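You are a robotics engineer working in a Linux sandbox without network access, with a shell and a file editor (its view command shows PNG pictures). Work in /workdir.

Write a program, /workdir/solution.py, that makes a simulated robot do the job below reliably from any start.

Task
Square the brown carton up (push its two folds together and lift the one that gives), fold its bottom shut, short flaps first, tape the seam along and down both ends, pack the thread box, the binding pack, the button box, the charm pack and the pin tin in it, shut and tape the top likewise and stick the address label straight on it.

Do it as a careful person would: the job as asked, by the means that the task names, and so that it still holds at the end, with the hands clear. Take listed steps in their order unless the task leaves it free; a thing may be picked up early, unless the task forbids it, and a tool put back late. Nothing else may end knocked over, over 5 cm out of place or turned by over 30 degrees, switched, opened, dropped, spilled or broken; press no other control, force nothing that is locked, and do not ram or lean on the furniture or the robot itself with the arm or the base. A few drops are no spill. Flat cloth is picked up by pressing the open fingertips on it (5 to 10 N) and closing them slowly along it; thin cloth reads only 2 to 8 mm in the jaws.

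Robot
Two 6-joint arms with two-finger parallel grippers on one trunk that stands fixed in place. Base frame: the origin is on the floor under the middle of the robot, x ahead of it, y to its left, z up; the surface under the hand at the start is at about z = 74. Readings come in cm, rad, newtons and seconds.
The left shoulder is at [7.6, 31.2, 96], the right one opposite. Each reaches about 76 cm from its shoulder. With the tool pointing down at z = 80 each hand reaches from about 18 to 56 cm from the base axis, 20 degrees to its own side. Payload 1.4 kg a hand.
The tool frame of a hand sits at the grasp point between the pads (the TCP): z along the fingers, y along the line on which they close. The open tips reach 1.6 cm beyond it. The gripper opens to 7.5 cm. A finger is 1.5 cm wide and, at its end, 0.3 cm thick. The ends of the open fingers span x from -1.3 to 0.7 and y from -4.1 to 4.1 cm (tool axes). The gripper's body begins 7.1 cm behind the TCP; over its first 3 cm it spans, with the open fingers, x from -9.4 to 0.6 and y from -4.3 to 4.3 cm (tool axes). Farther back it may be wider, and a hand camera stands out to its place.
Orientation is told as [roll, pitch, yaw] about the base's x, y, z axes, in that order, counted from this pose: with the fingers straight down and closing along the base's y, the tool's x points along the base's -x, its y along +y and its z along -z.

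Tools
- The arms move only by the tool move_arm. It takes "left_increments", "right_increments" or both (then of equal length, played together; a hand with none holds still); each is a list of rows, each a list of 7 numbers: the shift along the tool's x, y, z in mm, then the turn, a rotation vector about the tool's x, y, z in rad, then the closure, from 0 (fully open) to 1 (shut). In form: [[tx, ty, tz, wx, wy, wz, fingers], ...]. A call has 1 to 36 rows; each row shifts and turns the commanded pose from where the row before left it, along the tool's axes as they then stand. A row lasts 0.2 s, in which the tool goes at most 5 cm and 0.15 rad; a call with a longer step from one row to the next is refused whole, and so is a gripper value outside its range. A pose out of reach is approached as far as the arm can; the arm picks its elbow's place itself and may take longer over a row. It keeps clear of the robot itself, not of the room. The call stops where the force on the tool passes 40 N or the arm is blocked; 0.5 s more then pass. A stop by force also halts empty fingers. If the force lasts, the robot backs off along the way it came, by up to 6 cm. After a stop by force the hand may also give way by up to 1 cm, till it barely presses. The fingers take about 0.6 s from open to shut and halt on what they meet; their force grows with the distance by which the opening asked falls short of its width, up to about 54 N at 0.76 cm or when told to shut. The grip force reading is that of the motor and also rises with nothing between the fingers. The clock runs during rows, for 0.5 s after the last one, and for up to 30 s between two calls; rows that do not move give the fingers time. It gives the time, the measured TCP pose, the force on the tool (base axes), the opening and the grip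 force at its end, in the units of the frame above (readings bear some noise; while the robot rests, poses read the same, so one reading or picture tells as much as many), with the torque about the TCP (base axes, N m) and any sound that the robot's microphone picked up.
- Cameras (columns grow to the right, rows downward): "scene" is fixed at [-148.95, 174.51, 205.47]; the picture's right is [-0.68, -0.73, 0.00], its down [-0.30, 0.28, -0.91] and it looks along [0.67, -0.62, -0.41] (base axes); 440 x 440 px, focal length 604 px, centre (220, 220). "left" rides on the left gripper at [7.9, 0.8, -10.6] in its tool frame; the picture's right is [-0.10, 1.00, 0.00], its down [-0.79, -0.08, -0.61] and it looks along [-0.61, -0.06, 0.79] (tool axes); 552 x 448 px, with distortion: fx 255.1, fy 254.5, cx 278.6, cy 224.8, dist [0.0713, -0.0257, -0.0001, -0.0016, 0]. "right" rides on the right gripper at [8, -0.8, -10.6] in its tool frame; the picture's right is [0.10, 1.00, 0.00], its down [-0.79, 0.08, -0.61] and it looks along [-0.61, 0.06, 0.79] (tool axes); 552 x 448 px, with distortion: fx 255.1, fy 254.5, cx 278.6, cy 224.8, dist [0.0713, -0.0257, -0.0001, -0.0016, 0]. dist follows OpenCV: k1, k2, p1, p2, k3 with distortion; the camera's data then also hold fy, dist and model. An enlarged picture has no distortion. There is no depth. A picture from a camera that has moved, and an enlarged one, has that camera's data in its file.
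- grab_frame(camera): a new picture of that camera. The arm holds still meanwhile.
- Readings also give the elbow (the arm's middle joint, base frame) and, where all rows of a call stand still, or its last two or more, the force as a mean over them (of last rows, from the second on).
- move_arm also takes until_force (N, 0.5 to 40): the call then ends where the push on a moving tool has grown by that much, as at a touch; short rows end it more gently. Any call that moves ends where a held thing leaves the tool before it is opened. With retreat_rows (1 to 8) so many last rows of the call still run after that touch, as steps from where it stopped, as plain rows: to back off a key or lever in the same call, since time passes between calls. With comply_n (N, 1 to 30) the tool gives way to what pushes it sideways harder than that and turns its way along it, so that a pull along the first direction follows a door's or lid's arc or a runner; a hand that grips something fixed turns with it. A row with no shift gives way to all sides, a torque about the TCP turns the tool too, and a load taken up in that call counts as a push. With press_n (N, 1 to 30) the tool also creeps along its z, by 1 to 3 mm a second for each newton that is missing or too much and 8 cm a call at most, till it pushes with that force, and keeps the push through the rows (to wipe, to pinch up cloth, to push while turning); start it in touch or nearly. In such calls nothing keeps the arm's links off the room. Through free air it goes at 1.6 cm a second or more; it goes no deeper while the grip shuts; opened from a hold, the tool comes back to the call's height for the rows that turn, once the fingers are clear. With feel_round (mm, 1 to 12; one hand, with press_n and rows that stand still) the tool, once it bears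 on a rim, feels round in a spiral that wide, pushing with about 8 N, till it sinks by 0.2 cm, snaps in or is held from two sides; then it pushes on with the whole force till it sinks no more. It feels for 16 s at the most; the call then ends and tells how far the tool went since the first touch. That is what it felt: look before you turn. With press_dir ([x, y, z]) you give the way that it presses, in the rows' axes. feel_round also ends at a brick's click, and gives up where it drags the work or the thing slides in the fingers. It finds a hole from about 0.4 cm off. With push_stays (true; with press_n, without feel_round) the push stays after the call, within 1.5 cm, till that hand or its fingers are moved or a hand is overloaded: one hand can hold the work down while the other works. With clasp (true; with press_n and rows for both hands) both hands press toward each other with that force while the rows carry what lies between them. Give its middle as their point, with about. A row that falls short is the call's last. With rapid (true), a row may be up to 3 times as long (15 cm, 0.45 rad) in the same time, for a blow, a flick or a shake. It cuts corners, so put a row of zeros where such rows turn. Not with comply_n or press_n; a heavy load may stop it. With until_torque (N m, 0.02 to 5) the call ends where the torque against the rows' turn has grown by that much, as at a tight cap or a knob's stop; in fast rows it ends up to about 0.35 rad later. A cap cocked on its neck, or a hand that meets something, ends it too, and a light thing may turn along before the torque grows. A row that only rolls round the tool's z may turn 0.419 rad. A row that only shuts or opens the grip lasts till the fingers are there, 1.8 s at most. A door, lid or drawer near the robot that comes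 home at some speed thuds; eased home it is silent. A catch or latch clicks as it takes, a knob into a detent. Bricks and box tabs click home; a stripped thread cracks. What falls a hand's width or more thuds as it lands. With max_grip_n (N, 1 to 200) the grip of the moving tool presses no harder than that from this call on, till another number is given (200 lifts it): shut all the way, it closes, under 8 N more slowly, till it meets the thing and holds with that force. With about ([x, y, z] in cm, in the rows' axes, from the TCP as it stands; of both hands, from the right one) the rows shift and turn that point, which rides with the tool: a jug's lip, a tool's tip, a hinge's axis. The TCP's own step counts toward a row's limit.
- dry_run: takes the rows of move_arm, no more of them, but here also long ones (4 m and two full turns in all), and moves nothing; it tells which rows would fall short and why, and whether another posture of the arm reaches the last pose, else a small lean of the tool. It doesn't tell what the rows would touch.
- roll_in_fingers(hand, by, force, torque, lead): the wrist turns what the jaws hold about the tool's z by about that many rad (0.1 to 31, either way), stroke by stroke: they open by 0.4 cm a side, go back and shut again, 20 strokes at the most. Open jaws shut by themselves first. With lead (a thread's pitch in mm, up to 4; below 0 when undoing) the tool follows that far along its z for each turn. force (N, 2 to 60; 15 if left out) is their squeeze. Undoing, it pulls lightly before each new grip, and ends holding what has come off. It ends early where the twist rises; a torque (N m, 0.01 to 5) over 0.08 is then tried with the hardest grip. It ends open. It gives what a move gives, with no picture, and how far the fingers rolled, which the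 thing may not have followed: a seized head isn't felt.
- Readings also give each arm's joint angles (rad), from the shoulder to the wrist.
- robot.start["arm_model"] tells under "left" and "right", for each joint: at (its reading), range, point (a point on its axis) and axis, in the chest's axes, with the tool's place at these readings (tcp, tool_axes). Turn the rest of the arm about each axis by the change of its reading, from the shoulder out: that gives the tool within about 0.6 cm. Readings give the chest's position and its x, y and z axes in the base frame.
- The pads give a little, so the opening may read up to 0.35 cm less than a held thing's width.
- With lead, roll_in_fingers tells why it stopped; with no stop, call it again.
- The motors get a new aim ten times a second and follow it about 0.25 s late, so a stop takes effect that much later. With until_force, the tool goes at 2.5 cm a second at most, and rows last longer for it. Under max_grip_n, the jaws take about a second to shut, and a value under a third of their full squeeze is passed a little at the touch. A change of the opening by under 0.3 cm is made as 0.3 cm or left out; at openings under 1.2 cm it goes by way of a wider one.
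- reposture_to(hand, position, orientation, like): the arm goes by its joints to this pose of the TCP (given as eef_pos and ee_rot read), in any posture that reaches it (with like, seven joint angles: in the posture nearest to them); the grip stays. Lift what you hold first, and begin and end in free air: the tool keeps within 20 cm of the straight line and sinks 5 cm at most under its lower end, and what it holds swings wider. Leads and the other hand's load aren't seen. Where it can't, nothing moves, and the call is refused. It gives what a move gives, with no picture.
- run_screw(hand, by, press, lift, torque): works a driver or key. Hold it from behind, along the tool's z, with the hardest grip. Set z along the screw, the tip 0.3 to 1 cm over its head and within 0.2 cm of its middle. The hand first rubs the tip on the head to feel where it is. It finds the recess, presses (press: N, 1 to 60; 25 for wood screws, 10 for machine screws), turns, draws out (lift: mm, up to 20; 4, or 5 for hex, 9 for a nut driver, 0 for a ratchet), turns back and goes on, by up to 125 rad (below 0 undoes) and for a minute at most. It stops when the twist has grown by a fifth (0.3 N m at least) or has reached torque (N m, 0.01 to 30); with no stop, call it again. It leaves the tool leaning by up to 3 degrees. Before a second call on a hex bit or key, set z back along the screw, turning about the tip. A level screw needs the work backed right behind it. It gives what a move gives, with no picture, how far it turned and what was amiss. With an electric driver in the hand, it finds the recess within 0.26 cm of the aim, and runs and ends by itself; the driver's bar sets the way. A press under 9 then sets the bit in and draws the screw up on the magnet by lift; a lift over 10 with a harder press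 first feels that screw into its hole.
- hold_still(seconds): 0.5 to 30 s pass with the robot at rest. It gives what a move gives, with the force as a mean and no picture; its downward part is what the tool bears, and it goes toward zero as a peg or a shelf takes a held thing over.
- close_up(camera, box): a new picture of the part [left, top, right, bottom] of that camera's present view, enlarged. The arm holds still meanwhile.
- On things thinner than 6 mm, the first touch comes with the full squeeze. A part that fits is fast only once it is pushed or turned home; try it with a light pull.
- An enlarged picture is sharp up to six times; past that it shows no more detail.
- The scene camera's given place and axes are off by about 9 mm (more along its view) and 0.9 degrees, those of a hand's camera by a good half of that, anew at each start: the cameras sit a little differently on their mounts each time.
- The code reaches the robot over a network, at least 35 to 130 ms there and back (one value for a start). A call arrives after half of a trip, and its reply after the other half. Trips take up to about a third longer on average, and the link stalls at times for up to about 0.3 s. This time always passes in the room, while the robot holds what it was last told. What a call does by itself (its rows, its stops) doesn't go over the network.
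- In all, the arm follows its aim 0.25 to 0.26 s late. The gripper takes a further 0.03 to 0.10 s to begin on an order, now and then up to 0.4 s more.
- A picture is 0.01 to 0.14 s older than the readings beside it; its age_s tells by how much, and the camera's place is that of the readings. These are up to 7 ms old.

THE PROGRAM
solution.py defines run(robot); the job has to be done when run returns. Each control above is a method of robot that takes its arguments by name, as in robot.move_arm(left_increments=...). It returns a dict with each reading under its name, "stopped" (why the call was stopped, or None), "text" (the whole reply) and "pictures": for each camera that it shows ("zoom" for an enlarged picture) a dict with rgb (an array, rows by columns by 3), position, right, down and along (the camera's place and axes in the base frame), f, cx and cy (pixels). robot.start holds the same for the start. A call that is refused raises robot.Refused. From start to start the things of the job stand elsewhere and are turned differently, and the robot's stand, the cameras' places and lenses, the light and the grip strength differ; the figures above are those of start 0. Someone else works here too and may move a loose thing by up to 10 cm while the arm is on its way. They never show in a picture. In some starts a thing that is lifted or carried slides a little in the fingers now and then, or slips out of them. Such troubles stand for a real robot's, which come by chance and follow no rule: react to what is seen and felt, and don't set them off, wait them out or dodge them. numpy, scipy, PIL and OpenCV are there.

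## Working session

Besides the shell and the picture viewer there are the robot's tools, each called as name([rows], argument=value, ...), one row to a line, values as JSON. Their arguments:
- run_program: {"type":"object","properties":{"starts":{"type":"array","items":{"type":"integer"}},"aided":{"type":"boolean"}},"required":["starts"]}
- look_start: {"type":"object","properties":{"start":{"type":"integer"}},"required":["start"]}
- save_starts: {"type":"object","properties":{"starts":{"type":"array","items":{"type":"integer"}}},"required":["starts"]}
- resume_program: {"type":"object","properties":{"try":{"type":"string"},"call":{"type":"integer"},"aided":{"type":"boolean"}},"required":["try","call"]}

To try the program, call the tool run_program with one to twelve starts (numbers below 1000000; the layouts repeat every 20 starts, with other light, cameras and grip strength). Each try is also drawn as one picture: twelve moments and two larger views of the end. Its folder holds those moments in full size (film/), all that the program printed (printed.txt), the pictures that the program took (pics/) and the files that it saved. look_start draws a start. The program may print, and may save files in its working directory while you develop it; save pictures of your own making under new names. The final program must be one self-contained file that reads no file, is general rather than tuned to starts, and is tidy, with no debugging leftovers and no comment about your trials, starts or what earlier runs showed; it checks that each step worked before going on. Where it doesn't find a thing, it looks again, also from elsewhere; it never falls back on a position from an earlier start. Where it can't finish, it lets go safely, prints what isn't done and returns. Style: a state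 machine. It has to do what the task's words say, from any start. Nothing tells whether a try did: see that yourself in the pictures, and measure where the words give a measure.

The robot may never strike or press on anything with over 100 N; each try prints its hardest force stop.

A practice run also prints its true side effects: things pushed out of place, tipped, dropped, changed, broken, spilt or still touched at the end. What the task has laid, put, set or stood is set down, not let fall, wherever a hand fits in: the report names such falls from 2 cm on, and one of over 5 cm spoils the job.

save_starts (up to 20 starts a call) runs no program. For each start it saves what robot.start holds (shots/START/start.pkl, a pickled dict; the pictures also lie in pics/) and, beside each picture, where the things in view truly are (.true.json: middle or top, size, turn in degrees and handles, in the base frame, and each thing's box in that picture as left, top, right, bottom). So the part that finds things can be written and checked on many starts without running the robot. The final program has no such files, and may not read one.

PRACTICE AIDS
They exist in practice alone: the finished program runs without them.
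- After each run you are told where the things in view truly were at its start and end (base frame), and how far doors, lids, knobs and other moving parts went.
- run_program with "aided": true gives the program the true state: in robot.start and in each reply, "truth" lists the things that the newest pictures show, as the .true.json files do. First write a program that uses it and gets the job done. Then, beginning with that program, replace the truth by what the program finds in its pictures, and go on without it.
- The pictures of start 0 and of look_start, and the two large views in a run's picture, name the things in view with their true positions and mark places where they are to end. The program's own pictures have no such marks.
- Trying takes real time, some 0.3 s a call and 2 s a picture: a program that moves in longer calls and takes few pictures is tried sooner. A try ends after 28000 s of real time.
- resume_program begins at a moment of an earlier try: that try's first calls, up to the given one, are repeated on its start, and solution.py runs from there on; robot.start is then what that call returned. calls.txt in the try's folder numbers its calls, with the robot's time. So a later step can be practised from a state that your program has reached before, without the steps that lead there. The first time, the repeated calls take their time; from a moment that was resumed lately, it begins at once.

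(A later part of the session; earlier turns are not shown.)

```bash
cd /workdir && cat src/30_view.py src/40_rig.py src/50_carton.py
```

```text
# ---------------------------------------------------------------- pictures

# The materials' hues as logarithms of red to green and blue to green, in white light.
MAT_TONE = np.array([-0.29, 0.0, -0.15])
PALETTE = (("mat", -0.29, -0.15), ("mat", -0.14, -0.2), ("card", 0.22, -0.28), ("wood", 0.12, -0.16),
           ("tape", 0.42, -0.62), ("red", 0.7, -0.02), ("red", 1.1, 0.05), ("pink", 0.42, 0.22),
           ("yellow", 0.08, -0.5), ("yellow", 0.18, -0.95), ("green", -0.45, -0.48), ("blue", -0.35, 0.45),
           ("grey", 0.0, 0.0))


class View:
    """A picture with the camera that took it."""

    def __init__(self, picture):
        self.rgb = np.ascontiguousarray(picture["rgb"])
        axes = nearest_rotation(np.array([picture["right"], picture["down"], picture["along"]], float).T)
        self.told = pose(picture["position"], axes)
        self.camera = self.told
        self.focal = np.array([picture["f"], picture.get("fy", picture["f"])], float)
        self.centre = np.array([picture["cx"], picture["cy"]], float) - 0.5
        self.distortion = np.array(picture.get("dist", np.zeros(5)), float)
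        self.size = np.array(self.rgb.shape[1::-1])

    @property
    def eye(self):
        return self.camera[:3, 3]

    def in_tool(self, error):
        """The camera's pose in its tool's frame, given the turn and shift by which its mount is off."""
        return pose(self.mounted[:3, 3] + error[3:], turn(error[:3]) @ self.mounted[:3, :3])

    def own_rays(self, pixels):
        """Directions of pixels in the camera's axes."""
        points = ((np.asarray(pixels, float) - self.centre) / self.focal).reshape(-1, 1, 2)
        plain = cv2.undistortPointsIter(points, np.eye(3), self.distortion, None, None, (3, 20, 1e-6))[:, 0]
        return np.c_[plain, np.ones(len(plain))]

    def on_level(self, pixels, height):
        """Where pixels meet a level plane."""
        rays = self.own_rays(pixels) @ self.camera[:3, :3].T
        return self.eye + rays * ((height - self.eye[2]) / np.minimum(rays[:, 2:], -1e-3))

    def project(self, points):
        local = (np.asarray(points, float) - self.eye) @ self.camera[:3, :3]
        depth = np.maximum(local[..., 2], 1e-3)
        x, y = local[..., 0] / depth, local[..., 1] / depth
        k1, k2, p1, p2, _ = self.distortion
        r2 = np.minimum(x * x + y * y, 2.5)
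        radial = 1 + k1 * r2 + k2 * r2 * r2
        bent = np.stack([x * radial + 2 * p1 * x * y + p2 * (r2 + 2 * x * x),
                         y * radial + p1 * (r2 + 2 * y * y) + 2 * p2 * x * y], -1)
        return np.clip(bent * self.focal + self.centre, -1e4, 1e4)

    def sample(self, image, pixels):
        pixels = np.asarray(pixels, np.float32)
        rows = pixels.reshape(-1, pixels.shape[-2], 2)
        values = cv2.remap(image, rows[..., 0], rows[..., 1], cv2.INTER_LINEAR)
        return values.reshape(pixels.shape[:-1] + image.shape[2:])

    @cached_property
    def tones(self):
        """Hue, and brightness compared with the mat's, free of the camera's colour cast."""
        logs = np.log((cv2.GaussianBlur(self.rgb.astype(np.float32), (0, 0), 0.8) + 12) / (self.arm.mat_colour + 12))
        red, green, blue = cv2.split(logs + MAT_TONE)
        return np.dstack([red - green, blue - green, logs.mean(2)]).astype(np.float32)

    def share(self, colours):
        """How far each pixel has one of the colours, which come with their weights."""
        squares = np.array([(self.tones[..., 0] - u) ** 2 + (self.tones[..., 1] - v) ** 2 for _, u, v in PALETTE])
        likeness = np.exp((squares.min(0) - squares) / 0.012)
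        likeness /= likeness.sum(0)
        total = np.tensordot([colours.get(name, 0.0) for name, _, _ in PALETTE], likeness, 1)
        light = np.clip((self.tones[..., 2] + 0.15) / 0.4, 0, 1)
        total += colours.get("white", 0.0) * light * likeness[-1]
        total += colours.get("light green", 0.0) * np.clip(self.tones[..., 2] / 0.25 - 0.4, 0, 1) * likeness[:2].sum(0)
        return total.astype(np.float32)

    @cached_property
    def clear(self):
        """Mask of what the camera's own hand does not hide."""
        mask = np.ones(self.rgb.shape[:2], np.float32)
        inner = self.opening / 2
        finger = np.array([(0.7, inner, TIP), (0.7, inner + 0.4, TIP), (-1.3, inner, TIP), (0.6, inner + 2.4, -4.4),
                           (0.6, inner + 2.4, -6.5), (-9, inner, -5.8), (0.6, inner, -6.5)])
        palm = np.array(list(product((0.6, -9.4), (-4.6, 4.6), (-6.7, -10))))
        for corners in (finger, finger * (1, -1, 1), palm):
            pixels = self.project(apply(self.camera @ inverse(self.in_tool(self.arm.mount)), corners))
            cv2.fillConvexPoly(mask, cv2.convexHull(pixels.astype(np.int32)), 0)
        return cv2.erode(mask, np.ones((7, 7), np.uint8), borderValue=0)

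    def mat(self):
        """Mask of the green mat."""
        r, g, b = cv2.split(cv2.GaussianBlur(self.rgb.astype(np.float32), (0, 0), 1.5) + 4)
        green = ((g > 1.12 * r) & (b > 0.62 * g) & (b < 1.1 * g) & (g > 25)).astype(np.uint8)
        return cv2.morphologyEx(green, cv2.MORPH_CLOSE, np.ones((5, 5), np.uint8))

    def grid_ridges(self):
        """Rays to points on the mat's lines, and the normals of the planes through those lines."""
        grey = np.log(self.rgb[..., 0].astype(float) + self.rgb[..., 1] + 10)
        gx, gy, xx, xy, yy = (ndimage.gaussian_filter(grey, 1.3, order=order)
                              for order in ((0, 1), (1, 0), (0, 2), (1, 1), (2, 0)))
        root = np.hypot((xx - yy) / 2, xy)
        across, lengthwise = root - (xx + yy) / 2, root + (xx + yy) / 2
        angle = 0.5 * np.arctan2(2 * xy, xx - yy)
        step = (gy * np.cos(angle) - gx * np.sin(angle)) / np.maximum(across, 1e-9)
        inside = cv2.erode(self.mat(), np.ones((7, 7), np.uint8), borderValue=0) > 0
        keep = inside & (across > 0.007) & (np.abs(step) < 0.55) & (np.abs(lengthwise) < 0.35 * across)
        if keep.sum() < 300:
            return None
        rows, columns = np.nonzero(keep)
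        along = np.c_[np.cos(angle[keep]), np.sin(angle[keep])]
        pixels = np.c_[columns, rows] + step[keep, None] * along[:, ::-1] * (-1, 1)
        rays = self.own_rays(pixels)
        return rays, unit(np.cross(rays, self.own_rays(pixels + along)))


def fit_grid(ridges, guess, focal, yaw=None, span=2.5):
    """The camera's axes and place in the frame of the mat's grid (x and y up to whole squares)."""
    rays, normals = ridges
    steep = unit(rays @ guess[:3, :3].T)[:, 2] < -0.35
    rays, normals = rays[steep], normals[steep]
    if len(rays) < 300:
        return None
    if yaw is None:
        seen = normals @ guess[:3, :3].T
        yaw = np.angle(np.exp(4j * np.arctan2(seen[:, 0], -seen[:, 1])).sum()) / 4
    axes = turn(-yaw * Z) @ guess[:3, :3]
    for scale in (0.15, 0.1, 0.06, 0.05, 0.04, 0.04):
        seen = normals @ axes.T
        family = (np.abs(seen[:, 1]) >= np.abs(seen[:, 0])).astype(int)
        lines = np.eye(3)[1 - family]
        error = (seen * lines).sum(1)
        slope = np.cross(seen, lines)
        weighted = slope / (1 + (error[:, None] / scale) ** 2) ** 2
        axes = turn(-np.linalg.solve(weighted.T @ slope + 0.5 * np.eye(3), weighted.T @ error)) @ axes
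    rays, family = rays[np.abs(error) < 0.12], family[np.abs(error) < 0.12]
    across = np.eye(3)[family]
    seen = rays @ axes.T
    reach = (seen * across).sum(1) / -seen[:, 2]
    heights = guess[2, 3] - TABLE + np.arange(-span, span, 0.05)
    waves = np.exp(2j * np.pi / SQUARE * np.outer(heights, reach)) / (1 + unit(seen)[:, 2] ** -4)
    waves = waves @ across[:, :2]
    best = np.abs(waves).sum(1).argmax()
    place = np.r_[-np.angle(waves[best]) / (2 * np.pi) * SQUARE, heights[best]]
    for scale in (3, 2, 1.5, 1, 1, 0.7, 0.5, 0.5, 0.5):
        seen = rays @ axes.T
        reach = (seen * across).sum(1) / -seen[:, 2]
        gradient = place[2] * (across + np.outer(reach, Z)) / -seen[:, 2:]
        pixel = np.linalg.norm((gradient @ axes)[:, :2], axis=1) / focal + 1e-9
        error = wrap(place[family] + place[2] * reach, SQUARE) / pixel
        slope = np.c_[across[:, :2], reach, np.cross(seen, gradient)] / pixel[:, None]
        clear = SQUARE / pixel > 7
        weighted = slope * (clear / (1 + (error / scale) ** 2) ** 2)[:, None]
        normal = weighted.T @ slope + 1e-3 * np.eye(6)
        step = -np.linalg.solve(normal, weighted.T @ error)
        place, axes = place + step[:3], turn(step[3:]) @ axes
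    good = clear & (np.abs(error) < 0.7)
    spread = np.sqrt(np.diag(np.linalg.inv(normal)))
    if min(np.bincount(family[good], minlength=2)) < 120 or good.sum() < 0.68 * clear.sum():
        return None
    if spread[:3].max() > 0.05:
        return None
    return pose(place, axes), yaw


class Calibration:
    """Finds the arms' errors, and the mat's pose, from sightings of its grid."""

    SPREAD = np.r_[np.radians([0.4, 0.4, 0.5, 2.0, 2.5, 3.5]),          # joints
                   np.radians([0.45, 0.45, 0.45]), 0.45, 0.3, 0.5,      # camera mount
                   np.radians([0.15, 0.3, 0.01]), 1.0, 0.25, 0.25]      # seat
    NOISE = np.array([0.004, 0.004, 0.0025, 0.07, 0.07, 0.07])

    def __init__(self, arms):
        self.arms = arms
        self.sightings = []
        self.mat = None                # yaw and the two phases of the grid
        self.settled = False

    @staticmethod
    def camera(view):
        arm = view.arm
        return arm.chain(view.angles + arm.offsets + view.sag)[0] @ view.unread @ view.in_tool(arm.mount)

    def place(self, arm, view):
        """Gives a hand's picture its best camera pose."""
        chain = arm.chain(arm.angles)
        view.arm, view.angles, view.sag, view.opening = arm, arm.angles, arm.sag(*chain), arm.opening
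        view.unread = inverse(chain[0]) @ arm.seat @ arm.read
        view.mounted = inverse(arm.read) @ view.told
        self.sight_grid(view)
        self.refresh(view)

    def sight_grid(self, view):
        view.grid, guess, ridges = None, self.camera(view), view.grid_ridges()
        tilts = [(0, 0)] if self.settled else [(0, 0), (3, 0), (-3, 0), (0, 3), (0, -3)]
        for tilt in tilts if ridges else []:
            tilted = pose(guess[:3, 3], turn(np.radians([*tilt, 0])) @ guess[:3, :3])
            yaw = self.mat[0] if self.mat is not None else None
            found = fit_grid(ridges, tilted, view.focal[0], yaw, 0.6 if self.settled else 2.5)
            if found:
                view.grid = found[0]
                if self.mat is None:
                    self.mat = np.array([found[1], 0.0, 0.0])
                break

    def miss(self, view):
        """Turn and shift by which a sighting of the grid differs from the camera's reckoned pose."""
        frame, camera = turn(self.mat[0] * Z), self.camera(view)
        shift = view.grid[:3, 3] - (camera[:3, 3] - (40, 0, TABLE)) @ frame
        shift[:2] = wrap(shift[:2] - self.mat[1:], SQUARE)
        return np.r_[turn_vector(frame @ view.grid[:3, :3] @ camera[:3, :3].T), frame @ shift]

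    def refresh(self, view):
        view.camera = self.camera(view)
        if self.settled and view.grid is not None:
            miss = self.miss(view)
            if np.abs(miss / self.NOISE).max() < 8:
                view.camera = pose(view.eye + miss[3:], turn(miss[:3]) @ view.camera[:3, :3])

    def fit(self, used=np.ones(6)):
        """Fits the errors to the sightings; returns which of these agree with the result."""
        spread = np.tile(self.SPREAD, 2)

        def residuals(values):
            self.mat = values[:3].copy()
            for arm, errors in zip(self.arms, values[3:].reshape(2, -1)):
                arm.adjust(errors.copy())
            return np.r_[values[3:] / spread, np.ravel([self.miss(view) / self.NOISE * used for view in self.sightings])]

        best = least_squares(residuals, np.r_[self.mat, self.arms[0].errors, self.arms[1].errors], loss="soft_l1",
                             f_scale=2.5, x_scale=np.r_[0.01, 0.3, 0.3, spread], ftol=1e-3, max_nfev=12).x
        return np.abs(residuals(best)[len(spread):]).reshape(-1, 6).max(1) < 4

    def reseat(self, arm, shift):
        arm.adjust(arm.errors + np.r_[np.zeros(15), shift, 0])

    def lock_on(self, arm):
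        """Shifts an arm's camera mount and seat so that all its sightings fall on the grid's squares."""
        views = [view for view in self.sightings if view.arm is arm]
        shifts = np.array([self.miss(view)[3:5] for view in views])
        tools = np.array([(self.camera(view) @ inverse(view.mounted))[:2, :2] for view in views])
        changes = np.array(list(product(np.arange(-1.2, 1.3, 0.2), repeat=2)))
        waves = np.exp(2j * np.pi / SQUARE * (shifts - np.einsum("vij,cj->cvi", tools, changes))).sum(1)
        best = (np.abs(waves).sum(1) - 0.3 * (changes ** 2).sum(1)).argmax()
        arm.adjust(arm.errors + np.r_[np.zeros(9), changes[best], np.zeros(7)])
        self.reseat(arm, np.angle(waves[best]) * SQUARE / (2 * np.pi))

    def squares_apart(self, views):
        """By how many squares the left arm's map of the bare mat lies off the right arm's."""
        step, maps = SQUARE / 4, []
        points = np.stack(np.meshgrid(np.arange(18, 66, step), np.arange(-50, 30, step), TABLE + 0.5, indexing="ij"), -1)
        for arm in self.arms:
            votes = Sight([view for view in views if view.arm is arm], {"mat": 1.0}).votes(points[:, :, 0])
            maps.append(np.array(np.gradient(ndimage.gaussian_filter(votes.sum(0) / (np.abs(votes).sum(0) + 0.1), 1))))
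        return np.array(max(product((0, -1, 1), repeat=2),
                            key=lambda apart: (maps[0] * np.roll(maps[1], 4 * np.array(apart), (1, 2))).sum()))

    def settle(self, views):
        """Works the errors out from scratch; tells whether enough sightings of each arm agree."""
        for arm in self.arms:
            arm.adjust(np.zeros(18))
        for least in (2, 5):
            self.sightings = [view for view in views if view.grid is not None]
            if min(sum(view.arm is arm for view in self.sightings) for arm in self.arms) < least:
                return False
            self.mat[:] = self.mat[0] - np.median([self.miss(view)[2] for view in self.sightings]), 0, 0
            self.fit(np.array([1, 1, 1, 0, 0, 1]))
            for view in views if least == 2 else []:
                if view.grid is None:
                    self.sight_grid(view)
        for arm in self.arms:
            arm.mat_colour = np.median(np.vstack([view.rgb[view.mat() > 0] for view in views if view.arm is arm]), 0)
            self.lock_on(arm)
        for view in views:
            self.refresh(view)
        self.reseat(self.arms[0], -SQUARE * self.squares_apart(views))
        common = (self.arms[0].errors[15:17] + self.arms[1].errors[15:17]) / 2
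        self.mat[1:] += common
        for arm in self.arms:
            self.reseat(arm, -common)
        agreeing = [view.arm for view, agrees in zip(self.sightings, self.fit()) if agrees]
        self.settled = min(agreeing.count(arm) for arm in self.arms) >= 5 and len(agreeing) > 0.7 * len(self.sightings)
        for view in views:
            self.refresh(view)
        return self.settled

# ---------------------------------------------------------------- moving

class Way:
    """A waypoint: tool pose, opening of the jaws (None: as it is), and the push of the tool's working point."""

    def __init__(self, tool, opening=None, push=(0, 0, 0), point=FINGERTIP):
        self.tool, self.opening, self.push, self.point = tool, opening, np.asarray(push, float), point


def heard(reply, sound):
    return any(line.startswith("heard") and sound in line for line in reply["text"].split("\n"))


def rest_pose(arm):
    return pose((30, 48 * arm.side, 98), hand_axes(0, 10, 0))


class Rig:
    """Both arms and the cameras, in true coordinates."""

    def __init__(self, robot):
        self.robot = robot
        self.left, self.right = self.arms = Arm("left", robot.start), Arm("right", robot.start)
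        self.calibration = Calibration(self.arms)
        self.things = {}               # the blocks that cover each thing on the table
        self.random = np.random.default_rng(0)

    def call(self, control, **arguments):
        try:
            reply = getattr(self.robot, control)(**arguments)
        except self.robot.Refused as refusal:
            raise Trouble("the robot refused: %s" % refusal) from None
        for arm in self.arms:
            arm.take(reply)
        return reply

    def rows(self, arm, ways, counts):
        """The rows that lead an arm through its waypoints, and the state after each."""
        rows, states = [], []
        command, goal, push, closure = arm.command, arm.goal, arm.push, arm.closure
        for way, count in zip(ways, counts):
            target = closure if way.opening is None else float(np.clip(1 - way.opening / JAW, 0, 1))
            for share in np.arange(1, count + 1) / count:
                tool, pushing = between(goal, way.tool, share, way.point), mix(push, way.push, share)
                aimed = arm.aim(tool, pushing, way.point)
                distance, angle = gap(command, aimed)
                if distance > 4.9 or angle > 0.148:
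                    aimed = between(command, aimed, min(4.9 / (distance + 1e-9), 0.148 / (angle + 1e-9)))
                step = inverse(command) @ aimed
                fingers = closure + share * (target - closure)
                rows.append([float(v) for v in (*step[:3, 3] * 10, *turn_vector(step[:3, :3]), fingers)])
                command = aimed
                states.append((command, tool, pushing, fingers))
            goal, push, closure = way.tool, way.push, target
        return rows, states

    def move(self, paths, speed=15.0, spin=35.0, rest=0, **options):
        """Leads the arms through their waypoints together, at so many cm and degrees a second."""
        paths = {arm: [w if isinstance(w, Way) else Way(w) for w in (p if isinstance(p, list) else [p])]
                 for arm, p in paths.items()}
        length = max(len(ways) for ways in paths.values())
        counts = np.ones(length, int)
        for arm, ways in paths.items():
            ways += [ways[-1]] * (length - len(ways) + rest)
            goal, aimed = arm.goal, arm.command
            for index, way in enumerate(ways[:length]):
                following = arm.aim(way.tool, way.push, way.point)
                distance, angle = np.maximum(gap(goal, way.tool), gap(aimed, following))
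                needed = max(distance / speed, np.degrees(angle) / spin) / 0.2
                counts[index] = max(counts[index], int(np.ceil(needed - 0.05)))
                goal, aimed = way.tool, following
        counts = [*counts, *[1] * rest]
        plans = {arm: self.rows(arm, ways, counts) for arm, ways in paths.items()}
        total = sum(counts)
        for first in range(0, total, 36):
            last = min(first + 36, total)
            rows = {arm.name + "_increments": plan[0][first:last] for arm, plan in plans.items()}
            reply = self.call("move_arm", **rows, **options)
            for arm, plan in plans.items():
                arm.command, arm.goal, arm.push, arm.closure = plan[1][last - 1]
                arm.point = paths[arm][-1].point
            short = max(map(float, re.findall(r"short by ([\d.]+) cm", reply["text"])), default=None)
            for arm in plans if reply["stopped"] or short is not None else []:
                arm.sure = False
            if reply["stopped"] or (short or 0) > 1:
                for arm in plans:
                    arm.command, arm.goal, arm.push = arm.read, arm.now(), np.zeros(3)
                raise Trouble("an arm was stopped: " + (reply["stopped"] or "out of reach"))
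        return reply

    def insist(self, steps, most=6.0, within=0.4, tries=2, level=False, **options):
        """Leads the arms through steps and pushes harder, by so many newtons at most, where they fall behind."""
        extra = {arm: np.zeros(3) for arm in self.arms}
        counted = np.array([1, 1, 0 if level else 1])
        for step in steps:
            for _ in range(tries):
                self.move({arm: Way(way.tool, way.opening, way.push + extra[arm], way.point)
                           for arm, way in step.items()}, **options)
                for arm in step:
                    more = extra[arm] + 0.8 * arm.effort(arm.miss() * counted) * counted
                    extra[arm] = more / max(1, np.linalg.norm(more) / most)
                if max(np.linalg.norm(arm.miss() * counted) for arm in step) < within:
                    break

    def other(self, arm):
        return self.right if arm is self.left else self.left

    def clearance(self, arm, tool, opening, skip=(), alone=False):
        """How far an arm at a pose stays from the room and, unless it is taken to be alone, from the other arm."""
        spheres = body(arm, tool, opening)
        if spheres is None:
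            return -10.0
        blocks = FURNITURE + [b for name, blocks in self.things.items() if name not in skip for b in blocks]
        least = distance_to_blocks(spheres, blocks)
        other = self.other(arm)
        others = None if alone else body(other, other.eased(other.goal, other.point), JAW * (1 - other.closure))
        return least if others is None else min(least, distance_between(spheres, others) - 1.0)

    def route(self, arm, goal, opening, margin=2.0):
        """Tool poses that lead an arm round everything to a goal, or None."""
        if self.clearance(arm, goal, opening) < -1.0:
            return None
        ends = [arm.goal, goal]
        start, end = (arm.within(arm.solve(tool)[0], 0.03) for tool in ends)
        rooms = [self.clearance(arm, tool, opening) for tool in ends]

        def leg(a, b):
            count = 1 + int(max(np.abs(b - a) * (20, 20, 18, 11, 9, 7)))
            tools = [arm.chain(a + (b - a) * share)[0] for share in np.arange(1, count + 1) / count]
            for index in self.random.permutation(count):
                tool = tools[index]
                near = [max(room, -1.0) - 0.4 + 0.15 * gap(tool, at)[0] for room, at in zip(rooms, ends)]
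                if self.clearance(arm, tool, opening) < min(margin, *near):
                    return None
            return tools

        def lifted(tool, spread):
            offset = self.random.normal(size=3) * spread + Z * self.random.uniform(0, 3 * spread)
            angles, room = arm.solve(shifted(tool, offset - tool[:3, 2] * self.random.uniform(0, 2 * spread)))
            return arm.within(angles, 0.1)

        direct = leg(start, end)
        if direct is not None:
            return direct[:-1] + [goal]
        trees = [[(start, [])], [(end, [])]]
        for attempt in range(240):
            tree, facing = trees[attempt % 2], trees[1 - attempt % 2]
            origin, way = tree[self.random.integers(len(tree)) if attempt % 4 > 1 else 0]
            via = lifted(arm.chain(origin)[0], 2.0 + attempt / 40)
            if attempt > 20 and attempt % 3 == 0:
                via = via + self.random.uniform(0, 0.6) * (arm.home_angles * (0, 1, 1, 1, 1, 0) - via)
            out = leg(origin, via)
            if out is None:
                continue
            tree.append((via, way + out))
            for meeting, rest in sorted(facing, key=lambda node: np.abs(node[0] - via).max())[:3]:
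                across = leg(via, meeting)
                if across is not None:
                    tools = way + out + across[:-1] + rest[::-1]
                    return (tools if attempt % 2 == 0 else tools[::-1]) + [goal]
        return None

    def travel(self, arm, way, speed):
        """Takes one arm through free air to a waypoint, if there is a way."""
        opening = JAW * (1 - arm.closure)
        arm.goal = arm.eased(arm.goal, arm.point)
        if way.opening is not None and way.opening < opening - 0.3:
            self.move({arm: Way(arm.goal, way.opening)}, rest=1)
            opening = way.opening
        tools = self.route(arm, arm.eased(way.tool, way.point), arm.opening if len(arm.cargo) else opening)
        if tools is not None:
            self.move({arm: [Way(tool) for tool in tools[:-1]] + [Way(way.tool, None, way.push, way.point)]},
                      speed=speed, spin=42)
            if way.opening is not None and way.opening > opening + 0.3:
                self.move({arm: way}, rest=1)
            if not arm.sure:
                self.renew_command(arm)
        return tools is not None

    def renew_command(self, arm):
        """After a stop it is not known exactly where an arm is told to be, so it is told anew."""
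        orientation = Rotation.from_matrix(arm.command[:3, :3] @ DOWN).as_euler("xyz")
        self.call("reposture_to", hand=arm.name, position=arm.command[:3, 3].tolist(), orientation=orientation.tolist(),
                  like=np.insert(arm.angles, 2, 0).tolist())
        arm.sure = True

    def back_off(self, arm):
        """Ends an empty hand's push and pinch, and draws it back and up as far as the arm can."""
        arm.hold(None)
        arm.goal = arm.now()
        self.move({arm: Way(arm.goal, max(arm.opening + 1, 3) if arm.opening > 0.15 else None)}, rest=2)
        for back, up in ((5, 3), (2, 4), (4, 0), (0, 2)):
            tool = shifted(arm.goal @ pose((0, 0, -back)), up * Z)
            if self.clearance(arm, tool, arm.opening) > min(self.clearance(arm, arm.goal, arm.opening), 1):
                self.move({arm: tool}, speed=6)
                break

    def go(self, goals, speed=25.0):
        """Takes the arms to their waypoints one after the other; one that is in the way steps aside."""
        waiting = {arm: way if isinstance(way, Way) else Way(way) for arm, way in goals.items()}
        aside = list(waiting)[1:]
        while waiting:
            done = next((arm for arm, way in waiting.items() if self.travel(arm, way, speed)), None)
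            if done is not None:
                del waiting[done]
            elif not aside or not self.travel(aside[0], Way(rest_pose(aside.pop())), speed):
                raise Trouble("no free way for the %s hand" % next(iter(waiting)).name)

    def grip(self, openings, **options):
        """Sets the jaws and gives them time."""
        ways = {arm: Way(arm.goal, opening, arm.push, arm.point) for arm, opening in openings.items()}
        return self.move(ways, rest=3, **options)

    def wait(self, seconds):
        self.call("hold_still", seconds=seconds)

    def look(self, arm):
        view = View(self.robot.grab_frame(camera=arm.name)["pictures"][arm.name])
        self.calibration.place(arm, view)
        return view



# ---------------------------------------------------------------- the carton's shape

LENGTH, WIDTH, HEIGHT = 23.7, 16.7, 10.1   # outside of the walls
CARD, FLAP = 0.35, 8.0
SHORT_HINGE, LONG_HINGE = 4.7, 5.1         # above the middle of the walls
LID = LONG_HINGE + CARD                    # outer face of the shut flaps, with a little to spare
OUTWARD = np.array([X, -X, Y, -Y])         # the two short walls, then the two long ones
FLAT_SHEAR = 88.0
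OPEN, SHUT = (0.0,) * 4, (90.0,) * 4


class Carton:
    """Place and shape of the carton.

    Its frame lies in the middle of the walls, with x along the long ones and z out of the end that is
    worked on. It lies on the long wall at +y, or stands with that end up. Shear is how far it is from
    square; flaps and under tell how far the flaps of that end and of the other one are bent inward.
    """

    def __init__(self, place, lying, shear=0.0, flaps=OPEN, under=OPEN):
        self.place, self.lying, self.shear = np.array(place, float), lying, shear
        self.flaps, self.under = np.array(flaps, float), np.array(under, float)
        self.depth = LONG_HINGE + (FLAP if self.under[2] < 45 else CARD / 2)
        height = CARD + (WIDTH / 2 - CARD) * np.cos(np.radians(shear)) if lying else self.depth
        self.frame = flat_pose(*self.place[:2], TABLE + height, self.place[2])
        if lying:
            self.frame = self.frame @ pose(axes=about(X, -90))

    def but(self, **changes):
        now = dict(place=self.place, lying=self.lying, shear=self.shear, flaps=self.flaps, under=self.under)
        return Carton(**{**now, **changes})

    def blocks(self):
        """The four walls, the flaps that are worked on, and the other flaps."""
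        slant = about(Z, -self.shear)
        walls, flaps, under = [], [], []
        for index, outward in enumerate(OUTWARD):
            short = index < 2
            normal = slant @ outward if short else outward
            middle = (outward * (LENGTH / 2 - CARD) if short else slant @ outward * (WIDTH / 2 - CARD))
            middle = middle + normal * CARD / 2
            edge = np.array([-normal[1], normal[0], 0])
            span = (WIDTH if short else LENGTH) - 2 * CARD
            walls.append(block(self.frame @ pose(middle, np.array([edge, Z, normal]).T), (span, HEIGHT, CARD)))
            for up, degrees, plates in ((1, self.flaps[index], flaps), (-1, self.under[index], under)):
                cos, sin = np.cos(np.radians(degrees)), np.sin(np.radians(degrees))
                axes = np.array([up * edge, up * cos * Z - sin * normal, cos * normal + up * sin * Z]).T
                hinge = pose(middle + up * Z * (SHORT_HINGE if short else LONG_HINGE), axes)
                plates.append(block(self.frame @ hinge, (span - 0.3, FLAP, CARD), (0, FLAP / 2, 0)))
        return walls + flaps + under

    def near(self, place, distance, degrees):
        return np.hypot(*(self.place - place)[:2]) < distance and abs(self.place[2] - place[2]) < degrees
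```

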